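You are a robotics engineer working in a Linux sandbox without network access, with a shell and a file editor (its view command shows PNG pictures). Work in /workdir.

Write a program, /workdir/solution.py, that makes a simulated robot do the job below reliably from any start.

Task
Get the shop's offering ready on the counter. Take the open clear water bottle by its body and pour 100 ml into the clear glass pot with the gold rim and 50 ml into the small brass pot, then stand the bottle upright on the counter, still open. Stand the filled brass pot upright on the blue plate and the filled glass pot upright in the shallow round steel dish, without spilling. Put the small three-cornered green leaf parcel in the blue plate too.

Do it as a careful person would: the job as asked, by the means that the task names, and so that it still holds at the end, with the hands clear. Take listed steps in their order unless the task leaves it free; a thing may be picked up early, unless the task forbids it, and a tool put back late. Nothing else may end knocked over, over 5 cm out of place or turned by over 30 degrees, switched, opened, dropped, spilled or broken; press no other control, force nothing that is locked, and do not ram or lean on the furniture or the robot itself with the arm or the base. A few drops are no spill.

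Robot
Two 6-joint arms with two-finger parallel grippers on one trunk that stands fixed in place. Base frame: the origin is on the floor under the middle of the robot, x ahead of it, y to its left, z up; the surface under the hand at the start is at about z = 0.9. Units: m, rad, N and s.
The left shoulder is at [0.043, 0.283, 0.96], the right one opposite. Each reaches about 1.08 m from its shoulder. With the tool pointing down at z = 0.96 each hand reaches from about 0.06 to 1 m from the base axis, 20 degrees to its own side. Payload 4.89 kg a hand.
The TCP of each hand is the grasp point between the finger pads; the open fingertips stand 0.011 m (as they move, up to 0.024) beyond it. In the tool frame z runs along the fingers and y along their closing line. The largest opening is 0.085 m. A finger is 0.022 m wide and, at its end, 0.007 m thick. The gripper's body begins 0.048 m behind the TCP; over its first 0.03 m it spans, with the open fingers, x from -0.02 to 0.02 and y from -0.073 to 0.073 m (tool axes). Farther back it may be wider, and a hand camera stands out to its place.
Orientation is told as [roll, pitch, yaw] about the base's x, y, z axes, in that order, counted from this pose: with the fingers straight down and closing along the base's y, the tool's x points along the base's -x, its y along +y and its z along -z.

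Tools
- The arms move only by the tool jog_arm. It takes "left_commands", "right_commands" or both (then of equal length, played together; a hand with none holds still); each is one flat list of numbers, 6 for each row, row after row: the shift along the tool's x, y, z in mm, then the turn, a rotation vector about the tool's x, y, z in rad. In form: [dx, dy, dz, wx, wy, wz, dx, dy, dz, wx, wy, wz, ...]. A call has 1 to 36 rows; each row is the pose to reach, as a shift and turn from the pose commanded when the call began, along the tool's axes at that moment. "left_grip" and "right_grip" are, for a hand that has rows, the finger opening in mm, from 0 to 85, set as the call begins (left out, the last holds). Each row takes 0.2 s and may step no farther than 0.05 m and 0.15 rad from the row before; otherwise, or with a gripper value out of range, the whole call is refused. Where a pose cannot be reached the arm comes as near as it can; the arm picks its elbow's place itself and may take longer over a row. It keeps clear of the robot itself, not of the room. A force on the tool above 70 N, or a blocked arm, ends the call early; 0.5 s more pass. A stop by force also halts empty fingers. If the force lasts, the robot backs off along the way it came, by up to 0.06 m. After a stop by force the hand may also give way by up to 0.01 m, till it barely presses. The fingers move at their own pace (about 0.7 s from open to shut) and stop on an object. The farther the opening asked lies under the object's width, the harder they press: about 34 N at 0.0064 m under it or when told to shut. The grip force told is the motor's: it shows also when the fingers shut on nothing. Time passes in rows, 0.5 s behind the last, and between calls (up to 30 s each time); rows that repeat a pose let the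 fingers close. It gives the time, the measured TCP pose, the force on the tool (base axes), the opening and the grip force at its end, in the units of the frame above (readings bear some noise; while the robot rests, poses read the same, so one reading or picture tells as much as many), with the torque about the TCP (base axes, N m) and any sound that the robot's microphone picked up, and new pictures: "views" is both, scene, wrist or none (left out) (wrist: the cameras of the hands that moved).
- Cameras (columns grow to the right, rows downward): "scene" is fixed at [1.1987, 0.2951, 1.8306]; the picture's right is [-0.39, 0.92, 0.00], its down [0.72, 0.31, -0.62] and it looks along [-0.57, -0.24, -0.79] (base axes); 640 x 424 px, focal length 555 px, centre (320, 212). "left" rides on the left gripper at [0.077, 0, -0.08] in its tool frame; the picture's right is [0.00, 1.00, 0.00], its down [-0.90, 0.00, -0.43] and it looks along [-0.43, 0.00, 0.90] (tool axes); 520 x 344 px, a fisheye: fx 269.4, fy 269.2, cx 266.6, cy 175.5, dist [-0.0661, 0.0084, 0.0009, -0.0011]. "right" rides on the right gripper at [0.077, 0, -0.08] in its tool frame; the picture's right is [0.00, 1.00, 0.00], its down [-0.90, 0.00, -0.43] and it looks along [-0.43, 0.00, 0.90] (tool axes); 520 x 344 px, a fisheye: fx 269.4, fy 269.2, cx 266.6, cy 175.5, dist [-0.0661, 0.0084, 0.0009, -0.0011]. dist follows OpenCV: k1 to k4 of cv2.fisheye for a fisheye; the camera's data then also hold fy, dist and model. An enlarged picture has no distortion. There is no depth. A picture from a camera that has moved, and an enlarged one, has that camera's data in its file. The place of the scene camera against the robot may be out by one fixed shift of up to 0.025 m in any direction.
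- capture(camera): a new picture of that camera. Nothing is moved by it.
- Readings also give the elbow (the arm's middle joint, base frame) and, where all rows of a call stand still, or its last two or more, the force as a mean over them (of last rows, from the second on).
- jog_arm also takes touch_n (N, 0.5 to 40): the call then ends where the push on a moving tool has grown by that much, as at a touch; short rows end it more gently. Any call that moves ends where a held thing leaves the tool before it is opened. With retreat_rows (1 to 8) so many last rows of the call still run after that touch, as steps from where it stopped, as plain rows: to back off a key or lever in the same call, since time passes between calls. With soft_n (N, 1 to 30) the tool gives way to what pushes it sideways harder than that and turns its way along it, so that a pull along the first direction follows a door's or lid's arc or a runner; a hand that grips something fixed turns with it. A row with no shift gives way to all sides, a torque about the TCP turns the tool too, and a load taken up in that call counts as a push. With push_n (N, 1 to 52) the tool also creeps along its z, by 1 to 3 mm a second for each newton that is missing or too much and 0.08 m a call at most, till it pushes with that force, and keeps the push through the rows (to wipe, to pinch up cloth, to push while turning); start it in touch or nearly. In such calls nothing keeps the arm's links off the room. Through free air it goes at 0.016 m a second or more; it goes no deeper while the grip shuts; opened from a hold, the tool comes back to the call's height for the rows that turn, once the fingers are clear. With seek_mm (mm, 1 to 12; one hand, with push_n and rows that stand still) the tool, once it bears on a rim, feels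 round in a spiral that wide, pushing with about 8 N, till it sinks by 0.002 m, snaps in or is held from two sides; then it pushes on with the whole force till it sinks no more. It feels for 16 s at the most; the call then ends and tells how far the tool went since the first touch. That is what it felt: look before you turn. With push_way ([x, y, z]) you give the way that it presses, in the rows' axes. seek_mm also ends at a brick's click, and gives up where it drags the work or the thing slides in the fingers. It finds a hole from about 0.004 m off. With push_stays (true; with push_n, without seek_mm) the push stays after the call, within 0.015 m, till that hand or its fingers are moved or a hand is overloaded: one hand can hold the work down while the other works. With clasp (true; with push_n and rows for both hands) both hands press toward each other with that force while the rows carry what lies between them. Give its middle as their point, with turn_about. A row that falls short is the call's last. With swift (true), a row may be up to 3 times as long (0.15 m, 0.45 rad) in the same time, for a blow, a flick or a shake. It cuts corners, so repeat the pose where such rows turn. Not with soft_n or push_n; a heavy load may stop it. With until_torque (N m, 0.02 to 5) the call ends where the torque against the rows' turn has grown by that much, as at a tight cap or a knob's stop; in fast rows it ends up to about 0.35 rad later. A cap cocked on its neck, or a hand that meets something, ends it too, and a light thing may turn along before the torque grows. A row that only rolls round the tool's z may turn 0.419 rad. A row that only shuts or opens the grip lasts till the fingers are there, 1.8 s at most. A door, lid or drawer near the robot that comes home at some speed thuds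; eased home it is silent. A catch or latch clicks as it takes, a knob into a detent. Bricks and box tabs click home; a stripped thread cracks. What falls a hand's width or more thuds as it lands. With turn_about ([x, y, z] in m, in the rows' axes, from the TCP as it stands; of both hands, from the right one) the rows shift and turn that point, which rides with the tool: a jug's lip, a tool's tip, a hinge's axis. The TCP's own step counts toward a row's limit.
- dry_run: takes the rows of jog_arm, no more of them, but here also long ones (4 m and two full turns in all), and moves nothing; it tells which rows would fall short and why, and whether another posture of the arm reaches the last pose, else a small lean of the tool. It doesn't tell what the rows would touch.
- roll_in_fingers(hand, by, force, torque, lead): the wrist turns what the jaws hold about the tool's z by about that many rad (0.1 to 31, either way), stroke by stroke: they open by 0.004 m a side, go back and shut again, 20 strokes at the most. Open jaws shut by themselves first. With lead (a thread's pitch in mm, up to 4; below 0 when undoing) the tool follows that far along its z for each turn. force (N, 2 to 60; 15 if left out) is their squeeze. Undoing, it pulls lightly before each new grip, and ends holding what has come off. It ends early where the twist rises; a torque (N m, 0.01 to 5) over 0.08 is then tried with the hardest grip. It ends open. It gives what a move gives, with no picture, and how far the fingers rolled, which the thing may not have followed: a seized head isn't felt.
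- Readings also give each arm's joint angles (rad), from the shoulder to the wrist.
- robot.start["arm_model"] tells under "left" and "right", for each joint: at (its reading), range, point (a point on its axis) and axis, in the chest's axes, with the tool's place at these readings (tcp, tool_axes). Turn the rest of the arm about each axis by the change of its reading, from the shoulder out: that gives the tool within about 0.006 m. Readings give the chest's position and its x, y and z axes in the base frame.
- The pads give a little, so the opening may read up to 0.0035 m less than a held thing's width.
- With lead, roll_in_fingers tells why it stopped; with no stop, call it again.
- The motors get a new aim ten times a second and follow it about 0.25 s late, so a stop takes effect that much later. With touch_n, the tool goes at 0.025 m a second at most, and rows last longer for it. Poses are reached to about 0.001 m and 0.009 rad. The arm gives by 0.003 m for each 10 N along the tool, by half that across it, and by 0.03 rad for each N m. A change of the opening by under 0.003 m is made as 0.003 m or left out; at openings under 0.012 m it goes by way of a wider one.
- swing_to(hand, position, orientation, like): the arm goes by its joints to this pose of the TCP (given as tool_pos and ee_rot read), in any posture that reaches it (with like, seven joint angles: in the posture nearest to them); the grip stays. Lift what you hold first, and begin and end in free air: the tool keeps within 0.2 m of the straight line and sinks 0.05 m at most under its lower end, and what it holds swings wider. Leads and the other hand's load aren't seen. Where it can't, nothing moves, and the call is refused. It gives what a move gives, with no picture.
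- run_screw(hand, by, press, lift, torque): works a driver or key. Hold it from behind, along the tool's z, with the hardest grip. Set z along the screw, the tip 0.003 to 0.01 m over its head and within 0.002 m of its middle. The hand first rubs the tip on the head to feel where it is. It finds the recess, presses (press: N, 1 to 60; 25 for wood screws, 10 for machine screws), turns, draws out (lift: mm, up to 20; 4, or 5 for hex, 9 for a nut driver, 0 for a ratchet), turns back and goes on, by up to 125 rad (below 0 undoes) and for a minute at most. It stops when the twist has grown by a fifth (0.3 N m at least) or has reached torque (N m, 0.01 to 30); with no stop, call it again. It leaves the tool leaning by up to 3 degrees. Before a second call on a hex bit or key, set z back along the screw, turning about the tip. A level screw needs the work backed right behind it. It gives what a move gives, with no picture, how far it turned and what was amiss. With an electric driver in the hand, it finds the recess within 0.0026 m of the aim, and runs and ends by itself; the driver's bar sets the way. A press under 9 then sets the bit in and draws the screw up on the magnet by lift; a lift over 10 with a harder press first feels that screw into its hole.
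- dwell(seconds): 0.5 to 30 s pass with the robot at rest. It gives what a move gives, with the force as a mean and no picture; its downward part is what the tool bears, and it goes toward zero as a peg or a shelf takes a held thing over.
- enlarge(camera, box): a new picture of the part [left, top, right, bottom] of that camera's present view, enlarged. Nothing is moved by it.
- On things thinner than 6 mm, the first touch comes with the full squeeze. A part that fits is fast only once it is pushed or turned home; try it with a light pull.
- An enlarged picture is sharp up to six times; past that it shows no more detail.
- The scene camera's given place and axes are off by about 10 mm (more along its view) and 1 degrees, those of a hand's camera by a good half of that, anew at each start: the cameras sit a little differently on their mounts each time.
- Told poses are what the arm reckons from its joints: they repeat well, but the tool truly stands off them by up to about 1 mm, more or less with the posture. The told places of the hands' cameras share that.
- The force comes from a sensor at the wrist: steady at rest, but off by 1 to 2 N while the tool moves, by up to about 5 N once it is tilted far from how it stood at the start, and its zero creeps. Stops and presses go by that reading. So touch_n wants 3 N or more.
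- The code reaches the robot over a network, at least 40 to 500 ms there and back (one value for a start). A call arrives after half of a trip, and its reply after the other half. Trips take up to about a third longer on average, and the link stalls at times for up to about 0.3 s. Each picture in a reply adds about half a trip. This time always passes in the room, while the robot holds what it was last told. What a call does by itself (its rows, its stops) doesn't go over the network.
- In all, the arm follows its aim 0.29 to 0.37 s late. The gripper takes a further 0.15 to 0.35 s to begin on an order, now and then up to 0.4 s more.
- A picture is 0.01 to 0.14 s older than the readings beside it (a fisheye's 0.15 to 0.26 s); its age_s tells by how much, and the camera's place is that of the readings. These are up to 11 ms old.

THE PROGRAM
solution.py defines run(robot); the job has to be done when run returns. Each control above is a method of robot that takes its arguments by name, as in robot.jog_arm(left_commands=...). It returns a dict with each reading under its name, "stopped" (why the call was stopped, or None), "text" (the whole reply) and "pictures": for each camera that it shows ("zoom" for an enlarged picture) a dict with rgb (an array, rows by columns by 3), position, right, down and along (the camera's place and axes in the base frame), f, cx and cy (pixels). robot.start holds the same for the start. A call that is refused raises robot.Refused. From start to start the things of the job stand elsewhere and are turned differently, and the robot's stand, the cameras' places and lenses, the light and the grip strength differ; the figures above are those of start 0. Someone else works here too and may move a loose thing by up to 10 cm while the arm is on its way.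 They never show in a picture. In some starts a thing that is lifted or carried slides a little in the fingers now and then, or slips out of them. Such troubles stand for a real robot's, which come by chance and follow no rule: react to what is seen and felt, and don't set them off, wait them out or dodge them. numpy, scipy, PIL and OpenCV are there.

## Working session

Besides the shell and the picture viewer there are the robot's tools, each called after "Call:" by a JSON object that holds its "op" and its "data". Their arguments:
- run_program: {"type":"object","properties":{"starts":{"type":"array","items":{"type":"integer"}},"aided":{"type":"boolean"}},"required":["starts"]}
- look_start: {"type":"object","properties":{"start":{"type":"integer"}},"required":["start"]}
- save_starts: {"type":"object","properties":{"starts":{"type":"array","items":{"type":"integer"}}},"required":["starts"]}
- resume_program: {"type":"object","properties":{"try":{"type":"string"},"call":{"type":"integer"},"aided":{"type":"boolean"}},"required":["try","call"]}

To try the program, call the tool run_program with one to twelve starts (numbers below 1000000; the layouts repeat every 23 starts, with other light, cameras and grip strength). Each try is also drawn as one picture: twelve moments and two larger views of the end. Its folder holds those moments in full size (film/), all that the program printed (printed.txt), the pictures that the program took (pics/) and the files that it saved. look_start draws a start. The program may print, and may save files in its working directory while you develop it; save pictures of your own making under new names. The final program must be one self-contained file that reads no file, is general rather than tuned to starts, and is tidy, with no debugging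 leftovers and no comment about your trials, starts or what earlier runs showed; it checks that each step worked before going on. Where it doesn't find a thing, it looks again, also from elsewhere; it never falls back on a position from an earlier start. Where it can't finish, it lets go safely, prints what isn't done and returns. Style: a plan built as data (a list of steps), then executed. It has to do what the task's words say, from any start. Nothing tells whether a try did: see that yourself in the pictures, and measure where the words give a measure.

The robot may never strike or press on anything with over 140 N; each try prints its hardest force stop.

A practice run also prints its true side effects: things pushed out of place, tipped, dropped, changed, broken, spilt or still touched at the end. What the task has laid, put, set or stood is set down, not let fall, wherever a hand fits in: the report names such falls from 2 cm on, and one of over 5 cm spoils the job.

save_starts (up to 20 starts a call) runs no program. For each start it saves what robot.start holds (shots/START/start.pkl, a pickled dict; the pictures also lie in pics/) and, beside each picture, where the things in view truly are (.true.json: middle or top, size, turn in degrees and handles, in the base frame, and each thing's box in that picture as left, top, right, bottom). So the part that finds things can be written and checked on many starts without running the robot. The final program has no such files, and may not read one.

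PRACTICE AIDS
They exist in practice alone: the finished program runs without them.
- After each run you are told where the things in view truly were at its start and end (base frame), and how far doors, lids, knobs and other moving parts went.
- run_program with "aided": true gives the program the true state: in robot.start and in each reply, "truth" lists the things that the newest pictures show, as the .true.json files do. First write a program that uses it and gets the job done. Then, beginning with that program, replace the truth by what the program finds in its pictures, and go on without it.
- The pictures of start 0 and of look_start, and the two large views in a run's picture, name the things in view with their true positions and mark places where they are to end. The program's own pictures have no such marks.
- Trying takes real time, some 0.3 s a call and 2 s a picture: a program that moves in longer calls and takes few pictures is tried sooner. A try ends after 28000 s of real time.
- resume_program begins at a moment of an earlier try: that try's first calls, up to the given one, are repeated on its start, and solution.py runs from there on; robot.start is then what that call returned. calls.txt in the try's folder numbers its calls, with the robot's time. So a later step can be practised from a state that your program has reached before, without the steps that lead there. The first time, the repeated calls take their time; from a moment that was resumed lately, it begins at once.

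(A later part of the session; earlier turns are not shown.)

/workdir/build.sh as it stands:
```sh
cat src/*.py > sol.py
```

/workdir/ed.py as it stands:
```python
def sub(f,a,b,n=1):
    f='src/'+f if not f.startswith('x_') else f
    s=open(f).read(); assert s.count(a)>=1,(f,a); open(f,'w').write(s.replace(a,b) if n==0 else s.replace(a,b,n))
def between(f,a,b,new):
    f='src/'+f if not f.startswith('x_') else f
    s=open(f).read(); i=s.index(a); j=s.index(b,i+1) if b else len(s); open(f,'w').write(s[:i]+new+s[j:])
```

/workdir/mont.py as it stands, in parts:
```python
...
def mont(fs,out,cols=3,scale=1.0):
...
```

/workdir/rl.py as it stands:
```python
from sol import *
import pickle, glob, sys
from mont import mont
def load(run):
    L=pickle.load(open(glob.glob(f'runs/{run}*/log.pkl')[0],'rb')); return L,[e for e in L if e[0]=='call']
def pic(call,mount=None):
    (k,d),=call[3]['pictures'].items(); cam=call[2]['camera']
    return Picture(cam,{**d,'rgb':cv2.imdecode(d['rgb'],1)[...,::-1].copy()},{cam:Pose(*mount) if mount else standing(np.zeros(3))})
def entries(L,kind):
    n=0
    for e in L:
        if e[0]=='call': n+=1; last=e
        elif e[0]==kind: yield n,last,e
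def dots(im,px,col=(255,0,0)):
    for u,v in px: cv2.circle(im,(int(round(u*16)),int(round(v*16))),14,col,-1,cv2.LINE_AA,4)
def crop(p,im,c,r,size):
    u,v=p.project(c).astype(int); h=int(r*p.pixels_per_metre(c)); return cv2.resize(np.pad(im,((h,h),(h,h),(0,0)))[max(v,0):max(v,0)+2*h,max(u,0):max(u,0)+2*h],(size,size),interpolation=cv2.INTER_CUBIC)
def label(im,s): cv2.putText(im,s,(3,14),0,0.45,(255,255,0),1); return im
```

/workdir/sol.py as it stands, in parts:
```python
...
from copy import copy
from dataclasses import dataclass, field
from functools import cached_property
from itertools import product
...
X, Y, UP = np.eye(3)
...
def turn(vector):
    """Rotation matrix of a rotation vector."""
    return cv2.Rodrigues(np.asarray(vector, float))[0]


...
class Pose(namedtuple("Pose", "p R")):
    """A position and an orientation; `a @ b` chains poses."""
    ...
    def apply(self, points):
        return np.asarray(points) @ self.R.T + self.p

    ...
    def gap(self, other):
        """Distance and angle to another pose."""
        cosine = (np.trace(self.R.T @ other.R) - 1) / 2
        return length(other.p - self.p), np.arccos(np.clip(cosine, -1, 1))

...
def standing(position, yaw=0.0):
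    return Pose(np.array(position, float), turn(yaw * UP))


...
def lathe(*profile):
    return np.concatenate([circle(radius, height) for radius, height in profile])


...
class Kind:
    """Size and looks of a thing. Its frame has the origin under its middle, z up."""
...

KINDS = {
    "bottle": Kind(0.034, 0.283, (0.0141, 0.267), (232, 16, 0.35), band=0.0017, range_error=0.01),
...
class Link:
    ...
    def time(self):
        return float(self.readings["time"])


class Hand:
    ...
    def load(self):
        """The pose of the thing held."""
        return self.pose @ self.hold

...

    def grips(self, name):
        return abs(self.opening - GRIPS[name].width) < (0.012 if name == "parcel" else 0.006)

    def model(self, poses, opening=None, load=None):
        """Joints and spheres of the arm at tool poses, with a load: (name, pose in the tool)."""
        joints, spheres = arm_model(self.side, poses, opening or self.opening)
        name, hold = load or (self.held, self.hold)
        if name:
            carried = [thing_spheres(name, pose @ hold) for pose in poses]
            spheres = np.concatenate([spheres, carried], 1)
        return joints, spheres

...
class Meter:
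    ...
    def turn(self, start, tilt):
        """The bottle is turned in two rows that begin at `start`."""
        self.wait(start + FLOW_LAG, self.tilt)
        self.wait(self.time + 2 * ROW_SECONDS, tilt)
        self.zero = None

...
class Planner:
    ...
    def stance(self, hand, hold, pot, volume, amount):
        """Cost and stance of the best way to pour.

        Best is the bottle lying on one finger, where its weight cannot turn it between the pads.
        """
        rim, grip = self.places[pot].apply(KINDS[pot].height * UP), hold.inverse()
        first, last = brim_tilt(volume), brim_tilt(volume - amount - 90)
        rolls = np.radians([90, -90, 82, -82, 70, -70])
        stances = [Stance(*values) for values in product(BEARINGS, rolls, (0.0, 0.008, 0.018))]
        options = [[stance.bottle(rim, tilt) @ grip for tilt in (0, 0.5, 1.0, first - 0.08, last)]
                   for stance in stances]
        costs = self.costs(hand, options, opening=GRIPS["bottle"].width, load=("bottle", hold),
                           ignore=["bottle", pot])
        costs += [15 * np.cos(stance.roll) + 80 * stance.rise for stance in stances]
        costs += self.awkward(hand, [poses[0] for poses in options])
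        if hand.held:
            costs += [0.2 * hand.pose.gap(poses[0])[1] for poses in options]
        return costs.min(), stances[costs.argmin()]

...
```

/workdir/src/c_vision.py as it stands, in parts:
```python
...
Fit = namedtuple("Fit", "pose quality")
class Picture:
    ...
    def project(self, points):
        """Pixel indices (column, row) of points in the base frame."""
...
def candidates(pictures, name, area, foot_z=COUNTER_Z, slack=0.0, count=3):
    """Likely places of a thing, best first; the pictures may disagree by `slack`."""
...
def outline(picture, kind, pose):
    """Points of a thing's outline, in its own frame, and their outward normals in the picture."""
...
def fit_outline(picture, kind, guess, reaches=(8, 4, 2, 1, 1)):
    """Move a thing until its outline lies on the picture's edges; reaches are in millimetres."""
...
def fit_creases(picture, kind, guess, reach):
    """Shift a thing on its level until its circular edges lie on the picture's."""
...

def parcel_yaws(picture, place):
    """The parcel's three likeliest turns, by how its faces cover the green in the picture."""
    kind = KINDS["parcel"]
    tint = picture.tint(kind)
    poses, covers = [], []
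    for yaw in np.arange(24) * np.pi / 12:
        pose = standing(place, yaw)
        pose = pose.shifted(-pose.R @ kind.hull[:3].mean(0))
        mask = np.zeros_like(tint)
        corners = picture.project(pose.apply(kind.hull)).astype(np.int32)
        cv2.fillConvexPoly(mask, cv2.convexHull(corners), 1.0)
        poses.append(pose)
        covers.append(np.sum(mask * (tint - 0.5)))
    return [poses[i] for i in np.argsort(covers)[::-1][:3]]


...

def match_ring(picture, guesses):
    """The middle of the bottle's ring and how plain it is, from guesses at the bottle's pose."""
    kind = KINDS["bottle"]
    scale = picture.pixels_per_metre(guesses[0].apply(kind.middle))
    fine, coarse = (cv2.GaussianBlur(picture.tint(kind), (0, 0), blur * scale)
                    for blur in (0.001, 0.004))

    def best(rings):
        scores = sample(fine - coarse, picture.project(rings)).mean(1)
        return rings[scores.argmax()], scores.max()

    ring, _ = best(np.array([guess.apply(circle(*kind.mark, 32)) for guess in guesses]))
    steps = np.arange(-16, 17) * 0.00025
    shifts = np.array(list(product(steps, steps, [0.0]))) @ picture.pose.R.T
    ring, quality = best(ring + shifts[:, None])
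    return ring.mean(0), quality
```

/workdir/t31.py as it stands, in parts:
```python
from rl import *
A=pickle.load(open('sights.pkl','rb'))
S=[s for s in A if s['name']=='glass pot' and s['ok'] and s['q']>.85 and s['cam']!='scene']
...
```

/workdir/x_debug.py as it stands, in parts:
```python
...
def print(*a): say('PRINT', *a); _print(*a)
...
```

View /workdir/view/b.png

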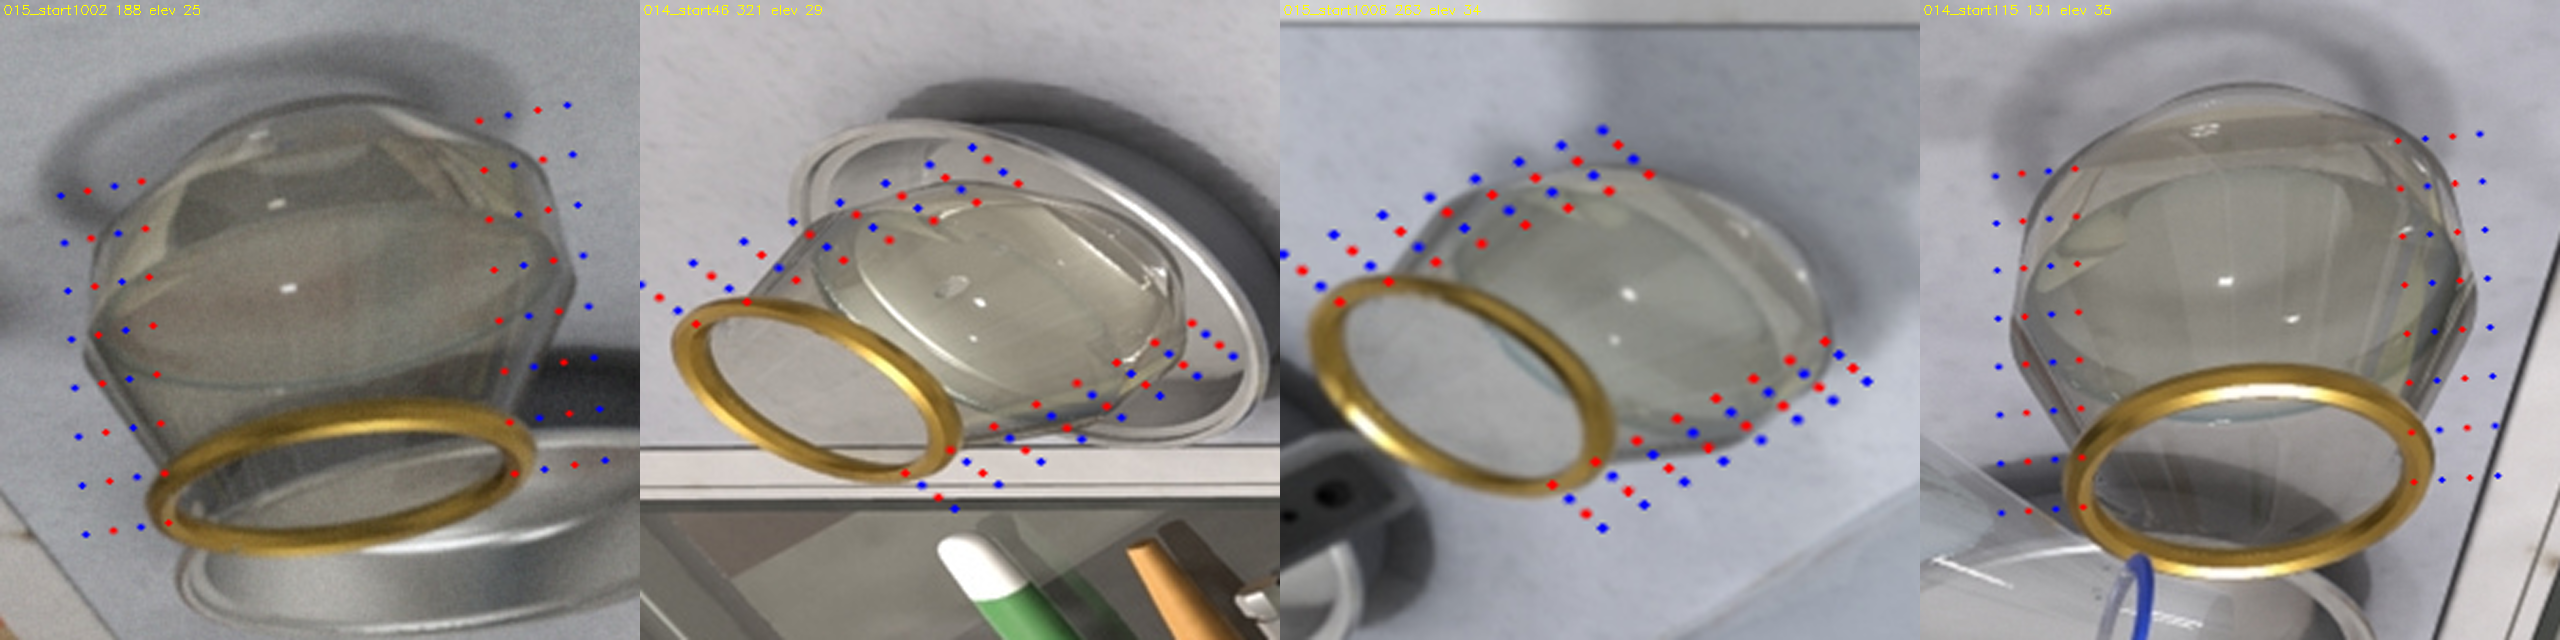

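```bash
cd /workdir && cp -r src src_015 && python3 - <<'EOF'
from ed import *
# ---- things
between('b_things.py','KINDS = {','FLOOR_Z','''PARCEL = np.array([[-0.0556, 0.0191, 0.0], [0.0367, 0.0191, 0.0], [0.0, -0.0219, 0.0],
                   [-0.0562, 0.0219, 0.0175], [0.0365, 0.0219, 0.0143], [-0.0002, -0.0101, 0.0195]])
PARCEL_LIES = [PARCEL,                                              # on its back,
               PARCEL * [-1, 1, -1] + 0.0175 * UP,                  # on its face,
               PARCEL @ turn(1.73 * X) + [0.0, -0.005, 0.019]]      # or on its long side
KINDS = {
    "bottle": Kind(0.034, 0.283, (0.0141, 0.267), (232, 16, 0.35), band=0.0017, range_error=0.01),
    "glass pot": Kind(0.043, 0.069, (0.0309, 0.0665), (42, 12, 0.4), band=0.003, range_error=0.005),
    "brass pot": Kind(0.029, 0.060, (0.0289, 0.0588), (36, 16, 0.45), least_quality=0.5, hull=lathe(
        (0.0166, 0.0), (0.0253, 0.0116), (0.0283, 0.0226), (0.0289, 0.0588))),
    "plate": Kind(0.110, 0.027, (0.1101, 0.0255), (206, 16, 0.3), hull=lathe((0.1101, 0.0255)),
                  range_error=0.003, least_quality=0.45),
    "dish": Kind(0.063, 0.023, (0.0605, 0.0215), range_error=1.0, least_quality=0.52, creases=(
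        (0.05, 0.0025), (0.0582, 0.022), (0.0605, 0.0215), (0.0625, 0.0205))),
    "parcel": Kind(0.055, 0.020, (0.02, 0.012), (106, 33, 0.2), hull=PARCEL, range_error=1.0,
                   round=False),
    "cap": Kind(0.016, 0.016, (0.016, 0.016), (232, 16, 0.45),
                hull=lathe((0.016, 0.0), (0.016, 0.016))),
}

# How a thing is held: the height of the TCP above its foot, the opening before, the widths between
# which it is in the fingers, and the gap under it on its way, which is small so that a thing that
# slips comes to no harm.
Grip = namedtuple("Grip", "height opening widths carry")
GRIPS = {
    "bottle": Grip(0.110, 0.085, (0.059, 0.071), 0.014),
    "glass pot": Grip(0.068, 0.085, (0.057, 0.071), 0.010),
    "brass pot": Grip(0.043, 0.078, (0.051, 0.064), 0.010),
    "parcel": Grip(0.025, 0.060, (0.010, 0.050), 0.019),
}
''')
sub('a_head.py','from dataclasses import dataclass, field\n','from dataclasses import dataclass, field, replace\n')
between('d_arms.py','    def grips(self','    def model(','''    def grips(self, name):
        least, most = GRIPS[name].widths
        return least < self.opening < most

''')
sub('g_planner.py','opening=GRIPS["bottle"].width,','opening=np.mean(GRIPS["bottle"].widths),')
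# ---- vision
between('c_vision.py','def parcel_yaws(','def match_ring','''def parcel_guesses(picture, place):
    """The parcel's likeliest ways to lie, by how its faces cover the green in the picture."""
    tint = picture.tint(KINDS["parcel"])
    guesses, covers = [], []
    for hull, yaw in product(PARCEL_LIES, np.arange(24) * np.pi / 12):
        pose = standing(place - turn(yaw * UP) @ hull.mean(0) * [1, 1, 0], yaw)
        mask = np.zeros_like(tint)
        corners = picture.project(pose.apply(hull)).astype(np.int32)
        cv2.fillConvexPoly(mask, cv2.convexHull(corners), 1.0)
        guesses.append((replace(KINDS["parcel"], hull=hull), pose))
        covers.append(np.sum(mask * (tint - 0.5)))
    best = np.argsort(-np.reshape(covers, (len(PARCEL_LIES), -1)))
    return [guesses[24 * lie + yaw] for lie, count in enumerate((3, 2, 2)) for yaw in best[lie, :count]]


def detect(picture, name, near, reach):
    """The best fit of a thing within `reach` of a place in an enlarged picture."""
    kind = KINDS[name]
    if kind.creases:
        return fit_creases(picture, kind, standing(near), reach + 0.012)
    area = (near[0] - reach, near[0] + reach, near[1] - reach, near[1] + reach)
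    places = candidates([picture], name, area, near[2], count=2 if kind.round else 1)
    if kind.round:
        guesses = [(kind, standing(place)) for place in places + [near]]
    else:
        guesses = parcel_guesses(picture, (places or [near])[0])
    return max((fit_outline(picture, *guess) for guess in guesses), key=lambda fit: fit.quality)


''')
EOF
sh build.sh; cat > t32.py <<'EOF'
from rl import *
import time
np.set_printoptions(precision=4,suppress=True); print(PARCEL_LIES[1]); print(PARCEL_LIES[2])
A=pickle.load(open('sights.pkl','rb'))
S=[s for s in A if s['name']=='parcel']
S=[s for s in S if s['run']!='015_start1006' or s['n']<400][::2]+[s for s in S if s['run']=='015_start1006' and s['n']>400][::25]
import sol
_f=sol.fit_outline; K={}
def fo(p,kind,g):
    r=_f(p,kind,g); K[id(r)]=(r,[i for i,h in enumerate(PARCEL_LIES) if h is kind.hull][0]); return r
sol.fit_outline=fo
t0=time.time(); R=[]
for s in S:
    p=pic(s['call'],s['mount']); old=Pose(*s['pose'])
    eye,mark=p.pose.p,old.apply(KINDS['parcel'].middle); z=.904 if s['n']>280 else .9; pt=eye+(mark-eye)*(z+.012-eye[2])/(mark-eye)[2]
    f=sol.detect(p,'parcel',np.r_[pt[:2],z],.016 if s['n']>60 else .04); lie=K[id(f)][1]
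    R.append((s,p,f,lie))
    if lie or f.quality<s['q']-.1: print(s['run'],s['n'],s['cam'],round(s['q'],2),round(f.quality,2),lie,round(old.gap(f.pose)[1],2))
print(len(S),(time.time()-t0)/len(S))
ims=[]
for s,p,f,lie in [r for r in R if r[3]][:18]:
    im=p.rgb.astype(np.uint8).copy(); pts,_=outline(p,replace(KINDS['parcel'],hull=PARCEL_LIES[lie]),f.pose); dots(im,p.project(f.pose.apply(pts)))
    ims.append(label(crop(p,im,f.pose.p,.075,320),f"{s['run'][9:]} {s['n']} {s['cam']} q{f.quality:.2f} lie {lie}"))
mont(ims,'view/b.png',6,1)
EOF
python3 t32.py
```

```text
[[ 0.0556  0.0191  0.0175]
 [-0.0367  0.0191  0.0175]
 [ 0.     -0.0219  0.0175]
 [ 0.0562  0.0219  0.    ]
 [-0.0365  0.0219  0.0032]
 [ 0.0002 -0.0101 -0.002 ]]
[[-0.0556 -0.008   0.0001]
 [ 0.0367 -0.008   0.0001]
 [ 0.     -0.0015  0.0406]
 [-0.0562  0.0088 -0.0054]
 [ 0.0365  0.0056 -0.0049]
 [-0.0002  0.0159  0.0259]]
010_start23 26 scene 0.62 0.66 2 3.13
010_start23 349 scene 0.64 0.67 2 3.13
011_start3 271 left 0.27 0.41 1 1.3
011_start3 273 scene 0.24 0.31 2 0.05
011_start3 284 left 0.94 0.71 0 0.0
011_start3 321 left 0.55 0.43 0 2.34
011_start46 282 left 0.96 0.84 0 0.0
011_start46 291 left 0.84 0.64 0 0.0
011_start69 255 left 0.88 0.69 0 0.0
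011_start69 278 left 0.85 0.5 1 0.23
014_start0 354 left 0.85 0.64 0 0.0
014_start0 366 left 0.92 0.69 0 0.0
014_start0 375 left 0.89 0.62 0 0.0
014_start5 536 right 0.96 0.84 0 0.02
014_start5 701 left 0.85 0.61 0 0.0
014_start5 729 left 0.84 0.72 0 0.0
015_start1001 119 right 0.96 0.59 1 2.45
015_start1001 349 right 0.97 0.72 0 0.01
015_start1001 400 right 0.86 0.64 0 0.02
015_start1002 270 left 0.88 0.69 0 0.0
015_start1002 338 scene 0.4 0.44 2 0.1
015_start1002 352 scene 0.42 0.45 2 0.09
015_start1003 299 right 1.0 0.78 0 0.02
015_start1005 301 left 0.84 0.62 0 0.0
015_start1005 319 left 0.88 0.76 0 0.0
015_start1007 271 left 0.85 0.74 0 0.0
015_start1008 292 scene 0.88 0.77 0 0.0
015_start1009 188 right 0.49 0.6 1 0.0
015_start1009 243 left 0.81 0.7 0 0.0
015_start1006 401 left 0.77 0.53 0 0.0
015_start1006 464 right 0.43 0.52 1 2.48
015_start1006 497 scene 0.46 0.5 1 2.57
015_start1006 540 left 0.46 0.46 1 2.49
015_start1006 573 right 0.45 0.47 1 2.47
015_start1006 610 scene 0.45 0.5 1 2.57
015_start1006 658 scene 0.45 0.49 1 2.57
015_start1006 694 right 0.45 0.52 1 2.5
015_start1006 739 scene 0.5 0.49 1 2.64
015_start1006 772 right 0.43 0.49 1 2.5
015_start1006 815 left 0.42 0.47 1 2.48
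015_start1006 848 scene 0.49 0.5 1 2.65
199 0.4748322268826279
```

View /workdir/view/b.png

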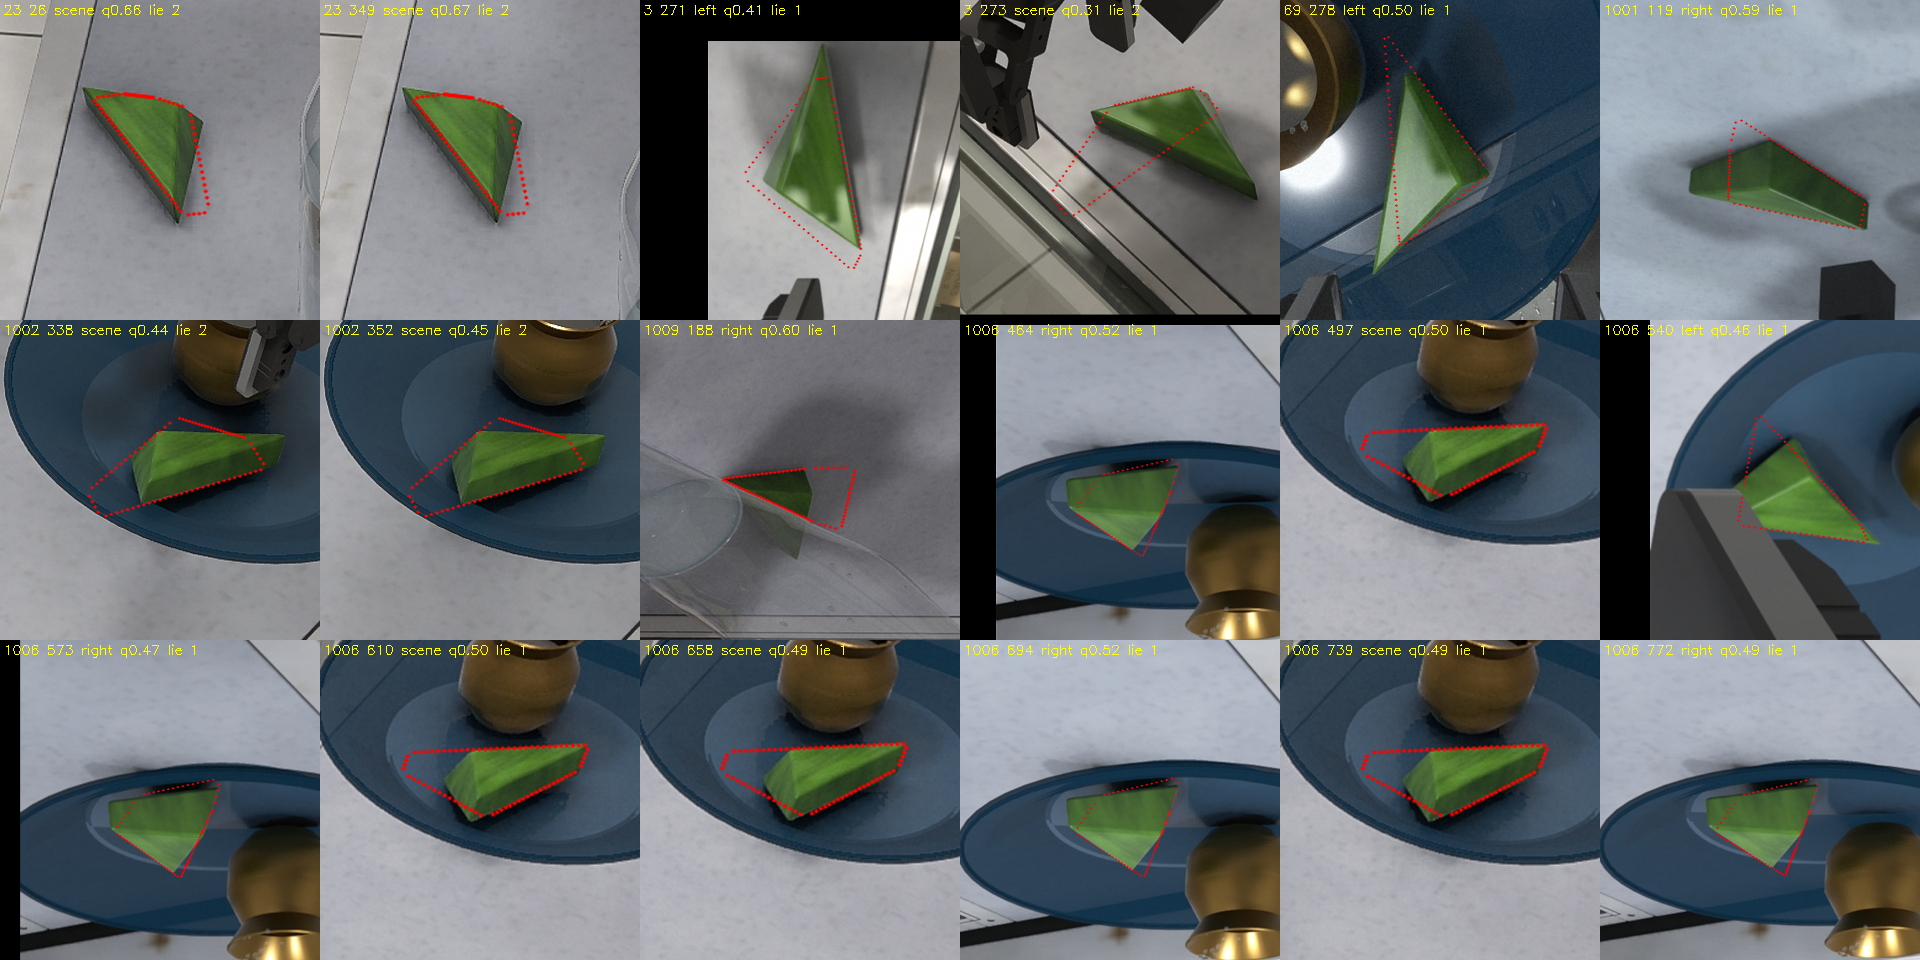

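```bash
cd /workdir && python3 - <<'EOF'
from ed import *
between('b_things.py','PARCEL_LIES = [','KINDS = {','')
between('c_vision.py','def parcel_guesses(','def match_ring','''def overlap(picture, kind, pose):
    """How well a solid thing covers its colour in the picture, from 0 to 1."""
    tint = picture.tint(kind)
    corners = cv2.convexHull(picture.project(pose.apply(kind.hull)).astype(np.int32))
    mask = cv2.fillConvexPoly(np.zeros_like(tint), corners, 1.0)
    return np.sum(mask * tint) / (np.sum(np.maximum(mask, tint)) + 1)


def fit_parcel(picture, place):
    """Fit the parcel, either face up. On a slope its outline fits badly, and its colour counts."""
    kind, fits = KINDS["parcel"], []
    for side in (kind, replace(kind, hull=PARCEL * [-1, 1, 1])):
        guesses = [standing(place, yaw) @ standing(-side.hull[:3].mean(0))
                   for yaw in np.arange(24) * np.pi / 12]
        for guess in sorted(guesses, key=lambda guess: -overlap(picture, side, guess))[:3]:
            pose, quality = fit_outline(picture, side, guess)
            cover = overlap(picture, side, pose)
            fits.append((quality + 2 * cover, Fit(pose, max(quality, cover - 0.1))))
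    return max(fits, key=lambda fit: fit[0])[1]


def detect(picture, name, near, reach):
    """The best fit of a thing within `reach` of a place in an enlarged picture."""
    kind = KINDS[name]
    if kind.creases:
        return fit_creases(picture, kind, standing(near), reach + 0.012)
    area = (near[0] - reach, near[0] + reach, near[1] - reach, near[1] + reach)
    places = candidates([picture], name, area, near[2], count=2) + [near]
    if name == "parcel":
        return fit_parcel(picture, places[0])
    return max((fit_outline(picture, kind, standing(place)) for place in places),
               key=lambda fit: fit.quality)


''')
EOF
sh build.sh; cat > t32.py <<'EOF'
from rl import *
import time
A=pickle.load(open('sights.pkl','rb'))
S=[s for s in A if s['name']=='parcel']
S=[s for s in S if s['run']!='015_start1006' or s['n']<400][1::2]+[s for s in S if s['run']=='015_start1006' and s['n']>400][::25]
import sol
_f=sol.fit_outline; K={}
def fo(p,kind,g):
    r=_f(p,kind,g); K[id(r.pose)]=(r,kind); return r
sol.fit_outline=fo
t0=time.time(); R=[]
for s in S:
    p=pic(s['call'],s['mount']); old=Pose(*s['pose'])
    eye,mark=p.pose.p,old.apply(KINDS['parcel'].middle); z=min((.9,.904),key=lambda z:abs(z-old.p[2])); pt=eye+(mark-eye)*(z+.012-eye[2])/(mark-eye)[2]
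    f=sol.detect(p,'parcel',np.r_[pt[:2],z],.016 if s['n']>60 else .04); kind=K[id(f.pose)][1]; lie=kind is not KINDS['parcel']
    bad=lie or f.quality<.62 or old.gap(f.pose)[1]>.15
    R.append((s,p,f,kind,bad))
    if bad: print(s['run'],s['n'],s['cam'],round(s['q'],2),round(f.quality,2),lie,round(old.gap(f.pose)[1],2))
print(len(S),(time.time()-t0)/len(S))
ims=[]
for s,p,f,kind,bad in [r for r in R if r[4]][:24]:
    im=p.rgb.astype(np.uint8).copy(); pts,_=outline(p,kind,f.pose); dots(im,p.project(f.pose.apply(pts)))
    ims.append(label(crop(p,im,f.pose.p,.075,300),f"{s['run'][9:]} {s['n']} {s['cam']} q{f.quality:.2f} {kind is not KINDS['parcel']}"))
mont(ims,'view/b.png',6,1)
EOF
python3 t32.py
```

```text
011_start0 294 left 0.46 0.46 False 0.0
011_start3 272 right 0.32 0.99 False 1.5
015_start1001 71 left 0.62 0.76 True 2.5
015_start1002 337 right 0.47 0.6 False 0.0
015_start1006 26 right 0.59 0.55 False 0.04
015_start1006 396 scene 0.54 0.53 False 0.0
015_start1006 464 right 0.43 0.64 False 2.37
015_start1006 540 left 0.46 0.67 True 2.52
015_start1006 573 right 0.45 0.64 False 2.38
015_start1006 694 right 0.45 0.65 False 2.43
015_start1006 772 right 0.43 0.64 False 2.36
015_start1006 815 left 0.42 0.66 True 2.51
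198 0.3641491032610036
```

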